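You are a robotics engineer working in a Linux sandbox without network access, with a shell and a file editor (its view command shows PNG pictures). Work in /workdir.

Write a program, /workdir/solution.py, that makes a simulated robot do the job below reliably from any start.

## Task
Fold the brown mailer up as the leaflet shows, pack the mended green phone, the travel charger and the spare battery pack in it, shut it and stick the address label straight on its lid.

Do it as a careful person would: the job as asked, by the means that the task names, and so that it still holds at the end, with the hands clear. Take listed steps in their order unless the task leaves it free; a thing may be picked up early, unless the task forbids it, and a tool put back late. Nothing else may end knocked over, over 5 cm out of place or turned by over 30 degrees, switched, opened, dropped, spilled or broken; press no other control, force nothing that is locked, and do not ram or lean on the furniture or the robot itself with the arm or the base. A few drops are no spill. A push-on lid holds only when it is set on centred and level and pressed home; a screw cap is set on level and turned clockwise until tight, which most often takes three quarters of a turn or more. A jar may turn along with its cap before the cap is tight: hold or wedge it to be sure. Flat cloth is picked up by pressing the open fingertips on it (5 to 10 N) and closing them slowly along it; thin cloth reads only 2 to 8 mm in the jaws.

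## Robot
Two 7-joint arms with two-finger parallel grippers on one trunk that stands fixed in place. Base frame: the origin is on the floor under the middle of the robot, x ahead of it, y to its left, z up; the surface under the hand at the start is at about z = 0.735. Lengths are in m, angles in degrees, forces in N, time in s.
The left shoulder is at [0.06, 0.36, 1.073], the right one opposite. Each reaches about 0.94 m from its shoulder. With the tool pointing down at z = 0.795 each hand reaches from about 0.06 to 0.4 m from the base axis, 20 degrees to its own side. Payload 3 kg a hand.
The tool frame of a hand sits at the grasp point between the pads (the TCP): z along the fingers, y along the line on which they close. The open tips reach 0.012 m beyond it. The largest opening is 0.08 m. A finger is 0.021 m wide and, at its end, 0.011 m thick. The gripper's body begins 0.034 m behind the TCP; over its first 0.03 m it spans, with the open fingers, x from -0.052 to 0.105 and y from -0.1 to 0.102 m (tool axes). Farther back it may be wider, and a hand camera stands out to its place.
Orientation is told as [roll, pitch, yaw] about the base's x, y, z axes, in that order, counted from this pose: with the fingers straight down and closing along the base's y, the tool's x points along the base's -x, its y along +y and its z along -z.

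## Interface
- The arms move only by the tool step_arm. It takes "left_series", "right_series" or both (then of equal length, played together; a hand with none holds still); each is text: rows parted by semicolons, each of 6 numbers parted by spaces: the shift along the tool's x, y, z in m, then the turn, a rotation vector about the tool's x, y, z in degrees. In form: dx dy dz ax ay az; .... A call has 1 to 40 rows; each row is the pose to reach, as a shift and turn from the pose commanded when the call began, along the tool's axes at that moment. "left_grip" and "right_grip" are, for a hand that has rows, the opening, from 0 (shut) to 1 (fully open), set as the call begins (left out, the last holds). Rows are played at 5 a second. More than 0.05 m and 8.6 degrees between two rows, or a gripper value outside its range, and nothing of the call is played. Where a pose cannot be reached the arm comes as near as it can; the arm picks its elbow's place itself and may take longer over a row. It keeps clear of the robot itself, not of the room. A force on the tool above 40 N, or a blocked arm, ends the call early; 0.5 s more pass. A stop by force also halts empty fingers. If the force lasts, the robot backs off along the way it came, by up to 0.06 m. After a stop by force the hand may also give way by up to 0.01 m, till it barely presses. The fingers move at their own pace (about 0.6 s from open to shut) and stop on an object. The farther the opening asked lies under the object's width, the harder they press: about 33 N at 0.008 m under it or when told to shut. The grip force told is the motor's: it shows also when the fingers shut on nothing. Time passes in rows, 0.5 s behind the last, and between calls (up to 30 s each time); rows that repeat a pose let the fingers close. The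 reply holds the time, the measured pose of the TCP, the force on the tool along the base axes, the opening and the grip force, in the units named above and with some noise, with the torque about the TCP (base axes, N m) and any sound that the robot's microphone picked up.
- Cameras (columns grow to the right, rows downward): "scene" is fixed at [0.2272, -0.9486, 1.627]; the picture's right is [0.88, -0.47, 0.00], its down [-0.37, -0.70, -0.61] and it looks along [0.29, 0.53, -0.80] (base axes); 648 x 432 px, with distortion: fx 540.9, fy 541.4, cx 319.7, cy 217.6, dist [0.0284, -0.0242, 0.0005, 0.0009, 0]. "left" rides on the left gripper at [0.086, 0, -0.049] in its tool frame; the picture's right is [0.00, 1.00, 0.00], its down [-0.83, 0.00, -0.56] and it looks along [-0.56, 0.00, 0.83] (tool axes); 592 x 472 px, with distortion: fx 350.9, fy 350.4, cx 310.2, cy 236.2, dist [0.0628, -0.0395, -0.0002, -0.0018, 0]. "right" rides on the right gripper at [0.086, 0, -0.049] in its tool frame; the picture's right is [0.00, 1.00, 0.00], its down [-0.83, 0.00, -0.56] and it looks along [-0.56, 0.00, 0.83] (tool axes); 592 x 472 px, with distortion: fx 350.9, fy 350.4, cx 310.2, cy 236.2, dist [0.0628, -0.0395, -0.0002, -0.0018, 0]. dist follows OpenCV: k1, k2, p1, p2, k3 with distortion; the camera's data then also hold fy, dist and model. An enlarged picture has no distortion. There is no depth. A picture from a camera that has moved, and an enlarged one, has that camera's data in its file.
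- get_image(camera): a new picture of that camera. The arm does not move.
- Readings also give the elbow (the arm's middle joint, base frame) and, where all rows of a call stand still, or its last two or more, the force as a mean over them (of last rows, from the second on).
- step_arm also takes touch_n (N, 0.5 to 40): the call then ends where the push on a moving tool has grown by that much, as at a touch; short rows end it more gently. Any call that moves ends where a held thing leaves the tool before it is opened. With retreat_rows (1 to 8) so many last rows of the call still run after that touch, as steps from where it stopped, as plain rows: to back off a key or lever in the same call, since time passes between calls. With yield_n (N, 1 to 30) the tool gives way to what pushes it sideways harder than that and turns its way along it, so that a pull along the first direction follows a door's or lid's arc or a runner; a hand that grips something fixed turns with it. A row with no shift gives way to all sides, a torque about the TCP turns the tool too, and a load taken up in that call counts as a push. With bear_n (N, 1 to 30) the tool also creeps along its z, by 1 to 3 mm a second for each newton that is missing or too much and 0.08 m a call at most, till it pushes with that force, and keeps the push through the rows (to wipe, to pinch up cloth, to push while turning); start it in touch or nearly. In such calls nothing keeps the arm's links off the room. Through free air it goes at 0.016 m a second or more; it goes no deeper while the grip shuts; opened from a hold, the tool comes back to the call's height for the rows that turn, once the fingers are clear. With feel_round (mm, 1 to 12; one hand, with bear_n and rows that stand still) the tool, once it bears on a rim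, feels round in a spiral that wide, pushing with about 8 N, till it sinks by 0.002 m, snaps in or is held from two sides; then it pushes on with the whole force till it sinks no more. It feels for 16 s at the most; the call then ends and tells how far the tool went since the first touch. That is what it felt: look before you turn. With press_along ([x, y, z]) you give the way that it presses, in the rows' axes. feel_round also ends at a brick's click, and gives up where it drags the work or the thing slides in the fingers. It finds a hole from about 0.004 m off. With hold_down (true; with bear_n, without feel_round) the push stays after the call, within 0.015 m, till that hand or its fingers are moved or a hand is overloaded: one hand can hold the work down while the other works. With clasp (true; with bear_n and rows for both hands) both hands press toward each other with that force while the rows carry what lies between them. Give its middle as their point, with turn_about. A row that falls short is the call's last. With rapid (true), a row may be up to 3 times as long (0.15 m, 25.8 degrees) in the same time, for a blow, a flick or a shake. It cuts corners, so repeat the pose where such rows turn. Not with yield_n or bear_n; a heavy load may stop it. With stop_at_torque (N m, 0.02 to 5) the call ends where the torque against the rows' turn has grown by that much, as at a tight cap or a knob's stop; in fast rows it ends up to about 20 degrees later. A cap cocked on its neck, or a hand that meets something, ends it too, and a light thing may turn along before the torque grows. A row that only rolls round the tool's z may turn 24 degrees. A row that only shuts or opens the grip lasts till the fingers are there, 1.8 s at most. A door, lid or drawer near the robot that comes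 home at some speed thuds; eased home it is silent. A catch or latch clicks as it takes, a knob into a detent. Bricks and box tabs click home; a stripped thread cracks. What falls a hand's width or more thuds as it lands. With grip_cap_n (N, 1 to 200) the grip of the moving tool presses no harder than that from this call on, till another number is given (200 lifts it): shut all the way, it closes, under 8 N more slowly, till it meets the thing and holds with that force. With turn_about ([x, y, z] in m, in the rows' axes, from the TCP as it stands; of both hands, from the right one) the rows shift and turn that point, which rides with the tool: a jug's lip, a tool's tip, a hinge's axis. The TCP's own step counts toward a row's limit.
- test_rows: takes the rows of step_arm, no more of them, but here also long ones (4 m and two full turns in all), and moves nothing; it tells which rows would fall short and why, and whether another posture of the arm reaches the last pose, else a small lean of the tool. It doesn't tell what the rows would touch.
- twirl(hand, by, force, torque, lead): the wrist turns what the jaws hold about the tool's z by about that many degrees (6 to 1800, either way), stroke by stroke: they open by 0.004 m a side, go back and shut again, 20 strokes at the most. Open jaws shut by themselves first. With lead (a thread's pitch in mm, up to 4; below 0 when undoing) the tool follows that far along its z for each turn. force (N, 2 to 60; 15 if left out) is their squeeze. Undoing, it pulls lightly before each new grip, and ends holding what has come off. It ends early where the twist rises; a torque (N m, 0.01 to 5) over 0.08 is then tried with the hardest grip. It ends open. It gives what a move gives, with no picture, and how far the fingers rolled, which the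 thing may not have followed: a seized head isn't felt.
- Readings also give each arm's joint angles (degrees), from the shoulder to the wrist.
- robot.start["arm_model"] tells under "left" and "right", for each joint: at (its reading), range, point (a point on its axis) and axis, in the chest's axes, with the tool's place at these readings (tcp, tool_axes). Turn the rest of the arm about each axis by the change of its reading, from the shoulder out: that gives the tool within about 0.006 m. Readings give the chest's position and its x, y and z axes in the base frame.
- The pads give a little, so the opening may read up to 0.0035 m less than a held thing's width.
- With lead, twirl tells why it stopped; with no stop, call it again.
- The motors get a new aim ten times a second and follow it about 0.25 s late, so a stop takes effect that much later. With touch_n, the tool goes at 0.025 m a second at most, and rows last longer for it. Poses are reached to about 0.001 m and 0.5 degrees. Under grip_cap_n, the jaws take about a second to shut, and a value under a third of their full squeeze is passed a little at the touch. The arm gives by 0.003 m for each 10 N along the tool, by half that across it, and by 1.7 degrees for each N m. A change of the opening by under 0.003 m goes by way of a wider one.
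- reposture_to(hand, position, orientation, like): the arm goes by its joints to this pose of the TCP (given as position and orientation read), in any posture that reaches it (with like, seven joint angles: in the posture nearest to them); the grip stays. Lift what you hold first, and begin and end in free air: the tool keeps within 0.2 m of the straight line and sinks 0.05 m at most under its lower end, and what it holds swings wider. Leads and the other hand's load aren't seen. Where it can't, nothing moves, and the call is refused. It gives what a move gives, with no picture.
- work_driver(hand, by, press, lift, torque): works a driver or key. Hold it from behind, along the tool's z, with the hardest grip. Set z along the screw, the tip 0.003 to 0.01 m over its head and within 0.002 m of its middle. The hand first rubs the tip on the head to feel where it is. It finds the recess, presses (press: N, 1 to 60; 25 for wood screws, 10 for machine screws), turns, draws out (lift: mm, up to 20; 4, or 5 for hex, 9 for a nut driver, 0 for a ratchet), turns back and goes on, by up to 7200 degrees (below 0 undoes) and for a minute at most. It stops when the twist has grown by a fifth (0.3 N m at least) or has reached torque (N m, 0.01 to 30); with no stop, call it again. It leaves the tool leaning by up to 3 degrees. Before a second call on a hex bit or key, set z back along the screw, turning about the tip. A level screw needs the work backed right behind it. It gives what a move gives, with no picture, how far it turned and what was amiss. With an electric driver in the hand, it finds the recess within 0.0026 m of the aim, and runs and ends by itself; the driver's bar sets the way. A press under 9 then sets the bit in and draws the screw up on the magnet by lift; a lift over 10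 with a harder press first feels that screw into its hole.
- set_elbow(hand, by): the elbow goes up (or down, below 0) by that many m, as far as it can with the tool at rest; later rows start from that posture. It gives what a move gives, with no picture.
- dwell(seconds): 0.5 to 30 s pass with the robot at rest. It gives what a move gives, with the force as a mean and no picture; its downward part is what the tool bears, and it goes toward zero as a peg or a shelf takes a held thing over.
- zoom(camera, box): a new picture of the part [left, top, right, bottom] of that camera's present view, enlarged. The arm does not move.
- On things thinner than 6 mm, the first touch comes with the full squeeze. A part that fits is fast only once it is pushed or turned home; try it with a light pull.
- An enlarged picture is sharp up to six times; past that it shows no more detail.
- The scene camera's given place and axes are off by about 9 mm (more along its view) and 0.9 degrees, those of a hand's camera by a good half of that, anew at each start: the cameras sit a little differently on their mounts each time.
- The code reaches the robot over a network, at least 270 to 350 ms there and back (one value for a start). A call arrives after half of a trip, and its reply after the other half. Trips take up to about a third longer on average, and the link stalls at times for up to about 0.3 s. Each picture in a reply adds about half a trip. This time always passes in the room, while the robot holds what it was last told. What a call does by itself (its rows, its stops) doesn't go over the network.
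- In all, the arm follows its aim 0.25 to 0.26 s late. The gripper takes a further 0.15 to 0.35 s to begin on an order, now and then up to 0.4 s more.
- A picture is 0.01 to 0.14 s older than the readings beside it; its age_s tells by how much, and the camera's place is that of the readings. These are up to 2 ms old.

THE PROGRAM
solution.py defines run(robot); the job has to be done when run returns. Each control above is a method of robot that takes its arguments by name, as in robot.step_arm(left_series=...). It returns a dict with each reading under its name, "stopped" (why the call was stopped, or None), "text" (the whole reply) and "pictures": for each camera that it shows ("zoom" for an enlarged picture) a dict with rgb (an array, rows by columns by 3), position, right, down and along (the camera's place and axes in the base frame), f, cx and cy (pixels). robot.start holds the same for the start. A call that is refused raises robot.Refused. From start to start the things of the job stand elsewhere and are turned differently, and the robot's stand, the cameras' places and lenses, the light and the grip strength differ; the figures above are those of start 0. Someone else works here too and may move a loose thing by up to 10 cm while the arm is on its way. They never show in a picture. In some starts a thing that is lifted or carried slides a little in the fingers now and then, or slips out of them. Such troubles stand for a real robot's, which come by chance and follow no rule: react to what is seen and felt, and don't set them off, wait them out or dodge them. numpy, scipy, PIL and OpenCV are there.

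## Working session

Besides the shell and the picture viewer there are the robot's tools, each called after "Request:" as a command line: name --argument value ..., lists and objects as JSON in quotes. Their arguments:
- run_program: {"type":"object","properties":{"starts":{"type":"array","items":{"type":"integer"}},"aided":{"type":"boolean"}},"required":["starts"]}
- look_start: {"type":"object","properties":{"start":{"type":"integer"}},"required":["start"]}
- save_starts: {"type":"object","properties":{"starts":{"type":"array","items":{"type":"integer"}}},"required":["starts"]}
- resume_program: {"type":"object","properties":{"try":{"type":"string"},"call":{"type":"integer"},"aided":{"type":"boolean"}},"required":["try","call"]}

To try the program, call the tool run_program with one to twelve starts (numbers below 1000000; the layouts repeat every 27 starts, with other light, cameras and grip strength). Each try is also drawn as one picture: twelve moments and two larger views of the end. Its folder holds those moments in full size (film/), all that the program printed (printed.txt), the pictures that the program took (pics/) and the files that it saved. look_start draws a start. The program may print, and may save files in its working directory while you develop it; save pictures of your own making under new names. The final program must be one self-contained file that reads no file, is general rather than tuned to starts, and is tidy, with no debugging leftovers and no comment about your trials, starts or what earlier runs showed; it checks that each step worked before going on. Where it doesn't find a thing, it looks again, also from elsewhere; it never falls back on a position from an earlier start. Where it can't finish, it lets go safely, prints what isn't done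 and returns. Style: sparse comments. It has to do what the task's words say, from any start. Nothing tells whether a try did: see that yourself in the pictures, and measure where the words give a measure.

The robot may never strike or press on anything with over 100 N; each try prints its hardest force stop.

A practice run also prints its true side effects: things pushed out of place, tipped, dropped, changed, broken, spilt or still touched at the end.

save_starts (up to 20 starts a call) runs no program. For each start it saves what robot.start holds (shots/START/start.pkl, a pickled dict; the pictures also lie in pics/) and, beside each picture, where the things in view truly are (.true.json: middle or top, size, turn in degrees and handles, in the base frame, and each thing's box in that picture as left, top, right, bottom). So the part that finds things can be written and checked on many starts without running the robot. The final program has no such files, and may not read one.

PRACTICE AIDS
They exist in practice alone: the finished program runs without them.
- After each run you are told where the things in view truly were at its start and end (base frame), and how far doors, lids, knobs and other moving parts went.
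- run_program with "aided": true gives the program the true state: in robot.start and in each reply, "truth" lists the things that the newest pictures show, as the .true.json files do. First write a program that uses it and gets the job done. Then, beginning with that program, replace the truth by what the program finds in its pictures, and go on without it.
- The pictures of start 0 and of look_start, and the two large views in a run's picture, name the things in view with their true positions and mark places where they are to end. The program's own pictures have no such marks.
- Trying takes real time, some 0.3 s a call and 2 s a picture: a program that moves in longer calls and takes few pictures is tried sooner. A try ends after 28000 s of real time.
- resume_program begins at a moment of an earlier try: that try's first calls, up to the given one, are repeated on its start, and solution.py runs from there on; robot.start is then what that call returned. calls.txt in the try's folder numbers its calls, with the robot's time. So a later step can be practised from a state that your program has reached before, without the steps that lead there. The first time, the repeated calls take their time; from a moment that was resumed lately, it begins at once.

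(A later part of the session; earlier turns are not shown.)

```bash
cd /workdir; ls; cat dev/core.py; cat dev/fold.py; cat dev/e21.py
```

```text
__pycache__
dev
dry.py
l.sh
m.py
mk.sh
pics
runs
shots
solution.py
start0
tmp
import numpy as np, cv2, time, pickle
from scipy.spatial.transform import Rotation as Rot
np.set_printoptions(precision=1,suppress=True,linewidth=200)
_log=None
def print(*a):
    global _log
    if _log is None: _log=open('log.txt','w')
    _log.write(' '.join(str(x) for x in a)+'\n'); _log.flush()
def short(k): return ''.join(w[0] for w in k.replace('brown mailer ','').split()).upper()
R0=np.diag([-1.,1.,-1.])
X,Y,UP=np.eye(3)
HANDS=('left','right')
OTHER=dict(left='right',right='left')
class Trouble(Exception): pass
def sin(a): return np.sin(np.radians(a))
def cos(a): return np.cos(np.radians(a))
def norm(v): return float(np.linalg.norm(v))
def rpy2R(o): return Rot.from_euler('xyz',o,degrees=True).as_matrix()@R0
def R2rpy(R): return Rot.from_matrix(R@R0.T).as_euler('xyz',degrees=True)
def unit(v):
    v=np.array(v,float); return v/norm(v)
def rot(axis,deg): return Rot.from_rotvec(unit(axis)*deg,degrees=True).as_matrix()
def Rz(d): return rot(UP,d)
def rotvec(R): return Rot.from_matrix(R).as_rotvec(degrees=True)
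def frame(z,x=None,y=None):
    z=unit(z)
    if x is not None:
        x=np.array(x,float); x=unit(x-z*(x@z)); return np.c_[x,np.cross(z,x),z]
    y=np.array(y,float); y=unit(y-z*(y@z)); return np.c_[np.cross(y,z),y,z]
def interp(a,b,step=40,ang=8):
    rv=rotvec(a[1].T@b[1])
    n=int(max(1,np.ceil(norm(b[0]-a[0])/step),np.ceil(norm(rv)/ang)))
    return [(a[0]+(b[0]-a[0])*k/n,a[1]@Rot.from_rotvec(rv*k/n,degrees=True).as_matrix()) for k in range(1,n+1)]
class Bot:
    """All lengths in mm."""
    def __init__(s,robot):
        s.r=robot; s.last=robot.start; s.ref=(np.zeros(3),np.eye(3)); s.truth={}
        s.cmd={h:s.pose(h) for h in HANDS}
        s.chain={h:Chain((robot.start.get('arm_model') or ARM)[h],np.array(robot.start['chest position'])) for h in HANDS}
    def posture(s,h,path,other=None):
        """Joint angles at the first pose from which the arm follows the path with the most room."""
        ch=s.chain[h]; found=[]; now=s.joints(h)
        if other is None: other=s.chain[OTHER[h]].balls(s.joints(OTHER[h]))
        fine=[w for a,b in zip(path,path[1:]) for w in interp(a,b,60,15)]
        for q7 in (-45,-150,60):
            q0=np.array([42,12,0,110,0,58,q7] if h=='left' else [-10,10,0,120,0,50,q7],float)
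            for w in interp(ch.fk(q0)[:2],path[0],80,25): q0,e=ch.ik(*w,q0,n=5,out=20)
            for out in (20,0,40):
                q=ch.ik(*path[0],ch.ik(*path[0],q0,n=15,out=out)[0])[0]
                if any(norm(q-f[1])<8 for f in found): continue
                score=99; r=q
                for w in [path[0]]+fine:
                    r,e=ch.ik(*w,r,n=10)
                    room=np.minimum(r-ch.lim[:,0],ch.lim[:,1]-r).min()
                    score=min(score,min(room,20)-10*max(0,e-.5),gap(ch.balls(r),other)-35)
                found.append((score-.004*np.abs(q-now).sum(),q))
        return sorted(found,key=lambda f:-f[0])
    def fly(s,h,path):
        p,R=path[0]; found=[f for f in s.posture(h,path) if f[0]>-25]
        if not found: raise Trouble('out of reach')
        for score,q in found[:3]:
            try: s.last=s.r.reposture_to(hand=h,position=[float(v)/1000 for v in p],orientation=[float(v) for v in R2rpy(R)],like=[float(v) for v in q])
            except s.r.Refused as e: print('   refused',q,e); continue
            s.cmd[h]=(np.array(p,float),R); s.log(h,s.cmd[h]); print('   q %.0f'%score,q,s.joints(h))
            return
        s.go(h,p,R)
    def pose(s,h): return np.array(s.last[h+'_position'])*1000,rpy2R(s.last[h+'_orientation'])
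    def force(s,h): return np.array(s.last.get(h+'_mean force',s.last[h+'_force']))
    def width(s,h): return s.last[h+'_gripper_width']*1000
    def joints(s,h): return np.array(s.last[h+'_joint angles'])
    def sync(s,h): s.cmd[h]=s.pose(h)
    def rows(s,h,poses):
        p0,Ra=s.cmd[h]
        return ';'.join(' '.join('%.5f'%v for v in np.r_[Ra.T@(p-p0)/1000,rotvec(Ra.T@R)]) for p,R in poses)
    def log(s,h,goal):
        p,R=s.pose(h); c,M=s.ref
        ex=' | '.join(l for l in s.last['text'].split('\n') if not l.startswith(('time','left_','right_','chest','left joints','right joints','stops so')))
        print('#%d t=%.0f'%(s.r._n,s.last['time']),h[0],M.T@(p-c),'err',M.T@(p-goal[0]),'%.1f'%norm(rotvec(R.T@goal[1])),'F',M.T@s.force(h),'w %.1f'%s.width(h),'g %.0f'%gap(*[s.chain[k].balls(s.joints(k)) for k in HANDS]),
              'touch' if 'as much as was asked' in ex else ex[:200])
    def play(s,paths,grip={},soft=False,**kw):
        n=max(len(v) for v in paths.values())
        paths={h:v+[v[-1]]*(n-len(v)) for h,v in paths.items()}
        for i in range(0,n,40):
            a={h+'_series':s.rows(h,v[i:i+40]) for h,v in paths.items()}
            if i==0: a.update({h+'_grip':min(1,g/80) for h,g in grip.items() if g is not None})
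            old=dict(s.cmd)
            s.last=s.r.step_arm(**a,**kw)
            for h,v in paths.items():
                goal=s.cmd[h]=v[i:i+40][-1]; p=s.pose(h)[0]
                s.log(h,goal)
                if s.last['stopped']:
                    line=[old[h]]+v[i:i+40]
                    fine=[q for u,w in zip(line,line[1:]) for q in interp(u,w,.1,.2)]+[old[h]]
                    s.cmd[h]=min(fine,key=lambda q:norm(q[0]-p))
                    if 'as much as was asked' not in s.last['text']: s.sync(h)
                elif 'bear_n' in kw:
                    d=old[h][1]@np.array(kw.get('press_along',[0,0,1.]))
                    s.cmd[h]=(goal[0]+d*(d@(p-goal[0])),goal[1])
            if 'out of reach' in s.last['text']:
                for h in paths: s.sync(h)
                print([s.joints(h) for h in HANDS])
                if not soft: raise Trouble('out of reach')
            if s.last['stopped']:
                if not soft and 'as much as was asked' not in s.last['text']: raise Trouble(s.last['stopped'])
                break
        return s.last
    def via(s,h,poses,grip=None,step=40,ang=8,hold=0,**kw):
        path=[];cur=s.cmd[h]
        for q in poses:
            q=(np.array(q[0],float),q[1]); path+=interp(cur,q,step,ang); cur=q
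        return s.play({h:path+[path[-1]]*hold},{h:grip},**kw)
    def go(s,h,p,R=None,**kw): return s.via(h,[(p,s.cmd[h][1] if R is None else R)],**kw)
    def shift(s,h,d,**kw): return s.go(h,s.cmd[h][0]+d,**kw)
    def exact(s,h,p,R=None,tol=.6,n=2,**kw):
        R=s.cmd[h][1] if R is None else R
        s.go(h,p,R,hold=1,**kw)
        for i in range(n):
            if norm(s.pose(h)[0]-p)<tol: break
            s.sync(h); s.go(h,p,R,hold=1)
        s.sync(h)
    def touch(s,h,d,force=2,step=1):
        return bool(s.shift(h,d,touch_n=force,step=step,soft=True)['stopped'])
    def pic(s,cam,box=None,show=True):
        r=s.r.get_image(camera=cam) if box is None else s.r.zoom(camera=cam,box=[float(v) for v in box])
        if 'truth' in r:
            s.truth={t['name']:t for t in r['truth']}
            if show: print('  pic #%d'%s.r._n,cam,' '.join('%s=%.0f'%(short(k),t['now']) for k,t in sorted(s.truth.items()) if 'now' in t),[(t['centre'],t['yaw'],t['tilt']) for k,t in s.truth.items() if k=='brown mailer'])
        return list(r['pictures'].values())[0]
def project(pic,P):
    R=np.array([pic['right'],pic['down'],pic['along']]);q=(np.array(P)-np.array(pic['position'])*1000)@R.T
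    z=np.maximum(q[...,2],1);x=q[...,0]/z;y=q[...,1]/z
    if pic.get('dist') is not None:
        k1,k2,p1,p2,k3=pic['dist'];r2=np.minimum(x*x+y*y,1.6);g=1+k1*r2+k2*r2**2+k3*r2**3
        x,y=x*g+2*p1*x*y+p2*(r2+2*x*x),y*g+p1*(r2+2*y*y)+2*p2*x*y
    return np.stack([pic['f']*x+pic['cx'],pic.get('fy',pic['f'])*y+pic['cy']],-1)
def zoom_at(b,cam,ref,P,half):
    u,v=project(ref,P); H,W=ref['rgb'].shape[:2]; hh=half*H/W
    u=np.clip(u,half,W-half); v=np.clip(v,hh,H-hh)
    return b.pic(cam,[u-half,v-hh,u+half,v+hh])
def blank_pose(truth):
    piv={'back wall':(0,51.3),'front wall':(0,-51.3)}
    T={t['name']:t for t in truth}; m=T['brown mailer']
    flat=all(abs(t.get('now',0))<2 for t in truth)
    if flat: piv.update({'lid':(0,112.2),'tuck flap':(0,212.2)})
    for n,g in(('left',-1),('right',1)):
        piv.update({n+' outer wall':(g*93.3,0)})
        if flat: piv.update({n+' back ear':(g*90,82.7),n+' front ear':(g*90,-82.7),n+' inner wall':(g*161.1,0),n+' wall top':(g*154.4,0),n+' lid wing':(g*82,160.7)})
    A=[(0,0)];B=[m['centre'][:2]]
    for k,v in piv.items():
        if 'brown mailer '+k in T: A.append(v);B.append(T['brown mailer '+k]['pivot'][:2])
    A=np.array(A);B=np.array(B)*1000
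    a=(A-A.mean(0))@[1,1j];bb=(B-B.mean(0))@[1,1j]
    yaw=np.degrees(np.angle((bb*a.conj()).sum())) if len(A)>3 else m['yaw']
    M=Rz(yaw); c=B.mean(0)-M[:2,:2]@A.mean(0)
    return np.r_[c,738.5],M
TIP,BACK=12,11
def heading(a): return np.array([cos(a),sin(a),0.])
def lean(d,t,x=None):
    """Tool axes with the wrist leaning by t toward heading d and the camera toward heading x."""
    return rot(heading(d+90),t)@frame(-UP,x=heading(d if x is None else x))
def drop(R,w=0):
    """How far the fingers reach below the TCP."""
    return TIP*-R[2,2]+9*abs(R[2,0])+(w/2+10)*abs(R[2,1])
def against(P,n,R,w=0):
    """The TCP at which a fingertip touches the point P of a face whose outward normal is n."""
    q=np.tanh(6*R.T@n)
    return P-R@[-9*q[0],-(w/2+10)*q[1],TIP]
def vec(*p): return np.array(p,float)
def span(a,b,step): return np.linspace(a,b,int(np.ceil(abs(b-a)/step))+1)
STROKES=dict(back=([-32,15,35,52,90,120,150],(-16,9,24,40,77,77,77),(36,34,33,31,30,30,30),(-4,6,10,11,9,9,9),(46,41,39,37,33,30,38),(14,11,15,24,26,24,21)),
    low=([-30,40,88],(55,30,20),(28,30,32),(0,0,0),(43,42,37),(5,5,7)),
    high=([25,90,120,155],(90,)*4,(10,19,19,19),(0,)*4,(46,32,27,33),(25,27,27,27)))
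def ear_pose(g,stroke,e,w=0):
    """The pose that has pushed an ear of side g to the angle e, touching it low so that its wall stays up."""
    keys=STROKES[stroke]; k=1 if stroke=='back' else -1
    a,t,u,r,z=[np.interp(e,keys[0],v) for v in keys[1:]]
    R=Rz(-a)@rot(X,-u)@lean(0,t); Q=rot(X,-k*6); H=vec(90,k*51.3,0)
    along=Q@vec(cos(e),-k*sin(e),0); n=Q@vec(sin(e),k*cos(e),0)
    tip=np.array([(x,y,TIP) for x in(-9,9) for y in((w/2,w/2+10) if w else(-10,10))])*[1,np.sign(heading(90-a)@R[:,1]),1]@R.T
    p=np.linalg.solve([n,along,UP],[n@H+1.5-(tip@n).min(),along@(H-tip.mean(0))+r,z-tip[:,2].min()])
    return p*[g,1,1],R*np.outer([g,1,1],[1,g,1])
class Job:
    def __init__(s,robot):
        s.b=Bot(robot); s.sc=robot.start['pictures'].get('scene') if 'pictures' in robot.start else None
        if s.sc is None: s.sc=s.b.pic('scene',show=False)
        s.A={}; s.c=None; s.top=150
    def place(s,c,M): s.c,s.M=s.b.ref=np.array(c,float),M
    def T(s,p,R): return s.c+s.M@p,s.M@R
    def at(s,h): return s.M.T@(s.b.pose(h)[0]-s.c)
    def aim(s,h): return s.M.T@(s.b.cmd[h][0]-s.c),s.M.T@s.b.cmd[h][1]
    def F(s,h): return s.M.T@s.b.force(h)
    def via(s,h,poses,**kw): return s.b.via(h,[s.T(p,R) for p,R in poses],**kw)
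    def go(s,h,p,R=None,**kw): return s.via(h,[(p,s.aim(h)[1] if R is None else R)],**kw)
    def shift(s,h,d,**kw): return s.b.shift(h,s.M@d,**kw)
    def touch(s,h,d,*a): return s.b.touch(h,s.M@d,*a)
    def rise(s,h):
        p=s.aim(h)[0]
        if p[2]<s.top-5: s.go(h,vec(p[0],p[1],s.top))
    def fly(s,h,p,R,*ahead,grip=None,then=()):
        s.rise(h)
        s.b.fly(h,[s.T(*w) for w in((vec(p[0],p[1],max(p[2],s.top)),R),(p,R))+ahead]+list(then))
        if p[2]<s.top: s.go(h,p,R,grip=grip)
    def rep(s,tag,*pts,half=60,fit=False):
        seen={}
        for P in pts:
            u,v=project(s.sc,s.c+s.M@vec(*P)); hh=half*2/3
            u=np.clip(u,half,648-half); v=np.clip(v,hh,432-hh)
            s.b.pic('scene',[u-half,v-hh,u+half,v+hh],show=False); seen.update(s.b.truth)
        new={short(k):t['now'] for k,t in seen.items() if 'now' in t}; m=seen.get('brown mailer')
        if fit and m: s.place(*blank_pose(list(seen.values())))
        print('>>',tag,' '.join('%s=%.0f'%kv for kv in sorted(new.items()) if abs(kv[1])>2.9 and not(kv[0] in('RFE','RBE') and -14<kv[1]<0)),m and (m['centre'],m['yaw'],m['tilt']))
    def hold(s,h,p,R,force=30,grip=70):
        b=s.b; p=vec(*p)
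        s.go(h,p+UP*(drop(R,grip)+9),R,grip=grip,hold=1)
        b.touch(h,-UP*16)
        down=[float(v) for v in -R.T@UP]
        b.shift(h,0,hold=4,bear_n=force*.8,hold_down=True,press_along=down)
        side=b.force(h)*[1,1,0]
        b.shift(h,side/2.4,step=.7,hold=3,bear_n=force,hold_down=True,press_along=down)
    def let_go(s,h,up=15):
        b=s.b; b.sync(h); b.shift(h,UP*(up+22),step=14); b.sync(h)
    def level(s,h,z,tol=.5):
        for i in range(3):
            d=z-s.at(h)[2]
            if abs(d)<tol: break
            s.shift(h,UP*d*.8,hold=2,step=2)
    def pry(s,h,H,U,L,R,ang,push,shrink=0):
        """Lifts a flat panel's edge by friction. H: a point of its hinge, U: outward, L: its length."""
        P=lambda u,z:H+(u+BACK)*U+(z+TIP)*UP
        for attempt in range(3):
            s.via(h,[(P(L+7,25),R),(P(L+6,5),R),(P(L+6,2.5),R)],grip=0,hold=3)
            s.level(h,TIP-.3)
            for i in range(2):
                s.touch(h,-U*((s.at(h)-P(L-6,0))@U),2.5,1)
                if (s.at(h)-P(L,0))@U<3.5: break
            s.level(h,TIP-.8)
            for i in range(5):
                d=push-s.F(h)@U
                if d<.15*push: break
                s.shift(h,-U*min(d/2.6,3),step=1,hold=2)
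            p0=s.aim(h)[0]; off=U*((s.at(h)-P(L,0))@U+.5)
            arc=lambda a:U*((L-shrink*a/ang)*cos(a)-L)+UP*(L-shrink*a/ang)*sin(a)
            s.via(h,[(p0+arc(a),R) for a in 57/L*np.array([.6,1.5,2.7,4,5.5])],hold=1)
            s.via(h,[(p0+arc(a),R) for a in span(420/L,ang,130/L)],hold=2)
            held=s.F(h)@U>1 or abs(H[0])>100
            s.rep('pried %s'%held,H+U*L*.4+UP*20)
            s.via(h,[(P(0,0)+off+U*(L*cos(a)+1+(ang-a)*.3)+UP*(L*sin(a)+1),R) for a in span(ang*.9,ang*.1,500/L)])
            if held: return off
        raise Trouble('panel would not lift')
    def crease(s,h,pose,k,goal):
        """Presses a long wall over, till the fingertip's place tells that it lies at the goal angle."""
        a=goal-6
        s.via(h,[pose(v) for v in span(132,a,2)],hold=2)
        for i in range(5):
            R=s.M.T@s.b.pose(h)[1]; tip=s.at(h)+R[:,2]*TIP
            edge=max((tip+R[:,j]*d for j,w in((0,10),(1,10.5)) for d in(-w,w)),key=lambda p:-k*p[1])
            now=181.6-np.degrees(np.arctan2(edge[2],51.3-k*edge[1])); print('   wall %.1f'%now)
            if now>goal-.8 or norm(s.F(h))>32: break
            a+=min(goal-now,4); s.via(h,[pose(a)],step=1.5,hold=2)
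    def front_wall(s):
        h,g='left','right'; H=vec(55,-51.3,0); U=-Y; L=60.4; s.A['FW']=None
        R=lean(0,0); RH=lean(122,28)
        s.fly(h,H+U*80+UP*150,R,(H+U*80,R),(H-U*30+UP*40,R)); s.fly(g,vec(-38,20,150),RH,(vec(-38,20,15),RH)); s.hold(g,(-38,20,0),RH)
        off=s.pry(h,H,U,L,R,42,11)
        s.let_go(g); s.hold(g,(-45,150,0),RH)
        P=lambda u,z:H+off+(u+BACK)*U+(z+TIP)*UP
        def arc(a):
            if a<=90: return P(L*cos(a)+1.5*sin(a)-np.interp(a,[15,30,60,90],[1,3,1,0]),L*sin(a)-np.interp(a,[15,45,90],[9,10,10]))
            r=np.interp(a,[90,120],[50,55]); return P(r*cos(a)+1.5*sin(a),r*sin(a)-1.5*cos(a))
        s.via(h,[(arc(15)+U*6,R)]+[(arc(a),R) for a in span(15,130,4)])
        s.crease(h,lambda a:(arc(a),R),-1,151); s.rep('FW bent',(0,-30,20))
        s.b.sync(h)
        s.via(h,[(arc(a),R) for a in span(135,80,12)]+[(arc(80)+UP*40,R)])
        s.let_go(g,100); s.A['FW']=83
    def pinch(s,h,p,R,w=40,up=45):
        s.via(h,[(p-R[:,2]*up,R),(p,R)],grip=w,hold=1)
        s.shift(h,UP*0,grip=0,hold=4)
        if not 0.5<s.b.width(h)<14: raise Trouble('nothing between the fingers')
    def release(s,h,w=40,up=45):
        s.shift(h,UP*0,grip=w,hold=3); s.shift(h,-s.aim(h)[1][:,2]*up)
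    def carried(s,p,R,c,yaw):
        c=np.r_[c,s.c[2]]; y0=rotvec(s.M)[2]; turn=(yaw-y0+180)%360-180
        n=int(max(abs(turn)/4,norm(c-s.c)/12))+1
        return [(s.c+(c-s.c)*k+Rz(y0+turn*k)@p,Rz(y0+turn*k)@R) for k in np.linspace(0,1,n+1)]
    def carry(s,h,c,yaw):
        s.b.via(h,s.carried(*s.aim(h),c,yaw)[1:],hold=1); s.place(np.r_[c,s.c[2]],Rz(yaw))
    def back_wall(s):
        h,g='right','left'; H=vec(-15,51.3,0); U=Y; L=215.7; s.A['BW']=None
        R=lean(0,0,0); RH=lean(-58,28)
        s.via(g,[(vec(48,135,130),RH)]); s.hold(g,(48,135,0),RH)
        s.fly(h,vec(-42,285,150),R,(vec(-42,285,10),R),(vec(-15,285,20),lean(90,30)))
        s.pry(h,vec(-42,212.2,0),U,54.8,R,52,11); s.rep('flap rest',(0,200,20))
        s.shift(h,vec(0,15,10))
        RH=lean(-25,28); s.let_go(g,30); s.go(g,vec(170,0,60),RH); s.hold(g,(170,0,0),RH,grip=60)
        def pose(a):
            t=np.interp(a,[3,10,25,45,77,90,105,150],[28,32,40,50,57,48,32,10]); R=lean(90,t)
            r=np.interp(a,[5,15,30,45,60,77,90,105,120,150],[L-12,L-16,L-18,L-24,L-38,165,120,56,54,55])
            along=U*cos(a)+UP*sin(a); out=U*sin(a)-UP*cos(a)
            return H+along*r+out*1.5-R@vec(-10,0,TIP),R
        p,R=pose(4); p[2]=drop(R)+4.5
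        s.via(h,[(p+U*24+UP*10,R),(p+U*22+UP*2,R),(p+U*18,R),(p+U*9,R),(p,R)]+[pose(a) for a in span(5.5,20,1.5)]); s.rep('BW 20',(0,130,20),half=90)
        s.via(h,[pose(a) for a in span(22,77,3)]); s.rep('BW 77',(0,70,80))
        s.via(h,[pose(a) for a in span(78,105,2)]); s.rep('BW 105',(0,30,80))
        s.via(h,[pose(a) for a in span(108,130,3)])
        s.crease(h,pose,1,151); s.rep('BW bent',(0,0,20))
        s.b.sync(h)
        s.via(h,[pose(a) for a in span(135,105,6)]+[(pose(105)[0]+U*d,lean(90,32)) for d in(10,20,35,60)])
        s.top=290; s.A.update(BW=88,L=2,TF=26); s.rep('BW rest',(0,30,60),half=90)
    def turn_box(s,h,x,c,yaw):
        R=lean(-90,5,180); p=vec(x,-51.3,0)+R[:,2]*-48; Ra=lean(-90,20,180); way=[(p+vec(0,-22,40),Ra),(p+vec(0,-5,14),lean(-90,12,180))]
        s.fly(h,p+vec(0,-45,70),Ra,then=s.carried(p,R,c,yaw)[::6],grip=40); s.via(h,way); s.pinch(h,p,R,up=0); s.carry(h,c,yaw)
        s.shift(h,UP*0,grip=40,hold=3); s.via(h,way[::-1]+[(p+vec(0,-55,80),Ra)])
    def ears(s,g):
        h='right'; k='LR'[g>0]; s.A[k+'BE']=None
        back=lambda e,w=60:ear_pose(g,'back',e,w); low=lambda e:ear_pose(g,'low',e); high=lambda e:ear_pose(g,'high',e)
        p,R=back(-27,76)
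        s.fly(h,p+vec(g*70,0,60),R,(p,R),back(50),back(150),low(0),high(150),(vec(g*235,-22,12),high(150)[1]),grip=76)
        s.via(h,[(p+vec(g*35,0,8),R),(p+vec(g*10,0,2),R),(p,R)]); s.rep('back ear start',(g*90,30,30),half=45)
        s.via(h,[back(e,76) for e in span(-27,2,6)]); s.via(h,[back(e) for e in span(10,156,6)],grip=60,hold=1); s.rep('back ear bent',(g*90,30,30),half=45)
        p,R=back(85)
        s.via(h,[back(e) for e in span(145,85,12)]+[(p-R[:,2]*45,R),(vec(g*135,-95,100),low(-30)[1])]); s.rep('back ear rest',(g*70,50,30),half=45)
        s.A[k+'BE']=85; s.A[k+'FE']=None
        p,R=low(-30)
        s.via(h,[(p+vec(g*15,-10,50),R)],grip=0,hold=2)
        s.via(h,[(p+vec(0,-3,8),R),(p,R)]+[low(e) for e in span(-30,82,7)]); s.rep('front ear 88',(g*90,-30,30),half=45)
        p,R=high(25)
        s.via(h,[low(e) for e in (70,50,30)]+[(p+vec(g*12,-8,8),R),(p,R)]); s.rep('front ear between',(g*90,-30,30),half=45)
        s.via(h,[high(e) for e in span(25,100,7)],hold=1); s.rep('front ear 100',(g*90,-30,30),half=45)
        s.via(h,[high(e) for e in span(105,155,7)],hold=1); s.rep('front ear bent',(g*90,-30,30),half=45)
        s.via(h,[high(e) for e in span(145,90,12)]+[(high(90)[0]+vec(g*15,0,d),R) for d in(0,55)]); s.rep('front ear rest',(g*90,-30,30),(g*70,50,30),half=45)
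        s.A[k+'FE']=85
    def walls(s,tag): s.rep(tag,(0,0,30),half=45)
    def square_up(s,g):
        h='right'; R=lean(-90,18); x=g*45; s.A['FW']=s.A['BW']=None
        s.via(h,[(vec(g*130,-100,70),R),(vec(x,-100,52),R),(vec(x,-80,56),R),(vec(x,-63,56),R)],hold=1); s.walls('FW pushed')
        s.via(h,[(vec(x,-70,56),R),(vec(x,-85,60),R),(vec(x,-85,260),R),(vec(x,125,260),R),(vec(x,125,200),R),(vec(x,70,202),R),(vec(x,45,202),R),(vec(x,25,202),R)],hold=1); s.walls('BW pushed')
        s.via(h,[(vec(x,35,205),R),(vec(x,50,215),R),(vec(x,60,260),R),(vec(g*230,-20,260),R)]); s.walls('squared')
        s.A.update(FW=87,BW=87)
    def side(s,g):
        k='LR'[g>0]; s.A[k+'OW']=None
        h='right'; U=X*g; H=vec(g*93.2,-10,0); L=126.2; R=lean(0,0,-90); R1=lean(-90,20)
        s.go(h,vec(g*236,-24,80),R); s.walls('ears done')
        off=s.pry(h,vec(g*158,-24,0),U,61.4,R,48,9); s.shift(h,vec(g*10,0,20)); s.rep('side pried',(g*150,0,10),half=45)
        s.square_up(g)
        P=lambda u,z,w=0:H+off+(u+BACK+w/2)*U+(z+TIP)*UP
        def arc(k):
            ow,curl,d,low,out,fwd=[np.interp(k,[0,10,20,30,40,50],v) for v in((0,0,24,50,74,92),(13,35,35,35,32,28),(0,0,0,3,16,24),(9,9,9,7,0,0),(10,16,26,26,12,0),(0,0,0,4,14,20))]
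            a=ow+curl; E=H+off+U*(63*cos(ow)+(63-d)*cos(a)+d/16*sin(a))+UP*(63*sin(ow)+(63-d)*sin(a)-d/16*cos(a))
            Q=rot(Y,g*out)@lean(-90,fwd)
            return E+rot(Y,g*out)@(U*BACK+UP*(TIP-low)),Q
        p,Q=arc(0)
        s.via(h,[(p+U*10+UP*45,Q),(p+U*9+UP*8,Q),(p+U*7+UP*1,Q)]+[arc(k) for k in span(0,20,1.2)]); s.rep('side 24',(g*150,0,30))
        s.via(h,[arc(k) for k in span(21,50,1.2)]); s.rep('side up',(g*90,0,50)); s.walls('')
        R=R1
        def over(f,w):
            u=-3.3-40*sin(f)+5.5*cos(f); z=61+40*cos(f)+5.5*sin(f)
            return P(u,z,w)
        s.via(h,[(over(f,0),R) for f in span(30,45,5)]); s.rep('side 45',(g*90,0,50)); s.walls('')
        for w in(20,40,60): s.go(h,over(45,w),grip=w,hold=1)
        s.via(h,[(over(f,60),R) for f in span(50,95,5)]); s.rep('side 95',(g*90,0,50)); s.walls('')
        mid=lambda w,z:H+off+U*(2.5-w/2)+UP*(z+TIP)
        for w,z in((52,53),(44,45),(44,33),(36,30),(28,30),(20,30),(14,30)):
            s.go(h,mid(w,z),grip=w,hold=1,step=4)
            if z<46 and w!=20: s.rep('side w%d'%w,(g*90,0,30),half=45)
        s.go(h,mid(11,30),grip=0,hold=5); s.rep('side shut',(g*90,0,30),half=45)
        s.shift(h,UP*0,grip=24,hold=2); s.shift(h,-R[:,2]*80); s.rep('side rest',(g*90,0,30),(0,0,30),half=60); s.walls('')
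        s.A.update({k+'OW':90,k+'WT':90,k+'IW':90})
def run(robot):
    j=Job(robot); g=-1
    def s0():
        j.front_wall(); j.rep('FW rest',(0,0,20),half=90,fit=True)
        j.b.shift('right',vec(0,-120,50))
        j.pinch('left',vec(28,-54,47),lean(0,0)); j.carry('left',(550,-240),160); j.release('left')
    def s1():
        j.back_wall()
        j.let_go('left',60); j.b.go('left',vec(400,50,1000),R0)
        j.shift('right',vec(0,40,30))
    def s2():
        j.turn_box('right',-35,(530,-310),90); j.rep('turned',(0,0,20),half=90,fit=True)
        RH=lean(90+90*g,30,90-90*g)
        j.fly('left',vec(-g*168,0,120),RH); j.hold('left',(-g*168,0,0),RH,grip=60)
    def s3(): j.ears(g)
    def s4(): j.side(g)
    steps=[s0,s1,s2,s3,s4]
    if robot.start['time']<1: j.place(*blank_pose(robot.start['truth'])); k=0
    else: k=FROM; j.place(vec(540,-280,738.5),Rz(0)); j.rep('resumed',(0,0,20),half=130,fit=True)
    if k>0: j.A['FW']=83
    if k>1: j.top=290; j.A.update(BW=87,TF=26)
    if k>3: RH=j.aim("left")[1]; j.b.sync("left"); j.b.shift("left",0,hold=4,bear_n=30,hold_down=True,press_along=[float(v) for v in -RH.T@UP])
    for i in range(k,len(steps)):
        print('>> STEP',i,'at time',j.b.last['time']); j.rep('',(0,0,20),half=90,fit=True); steps[i]()
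```

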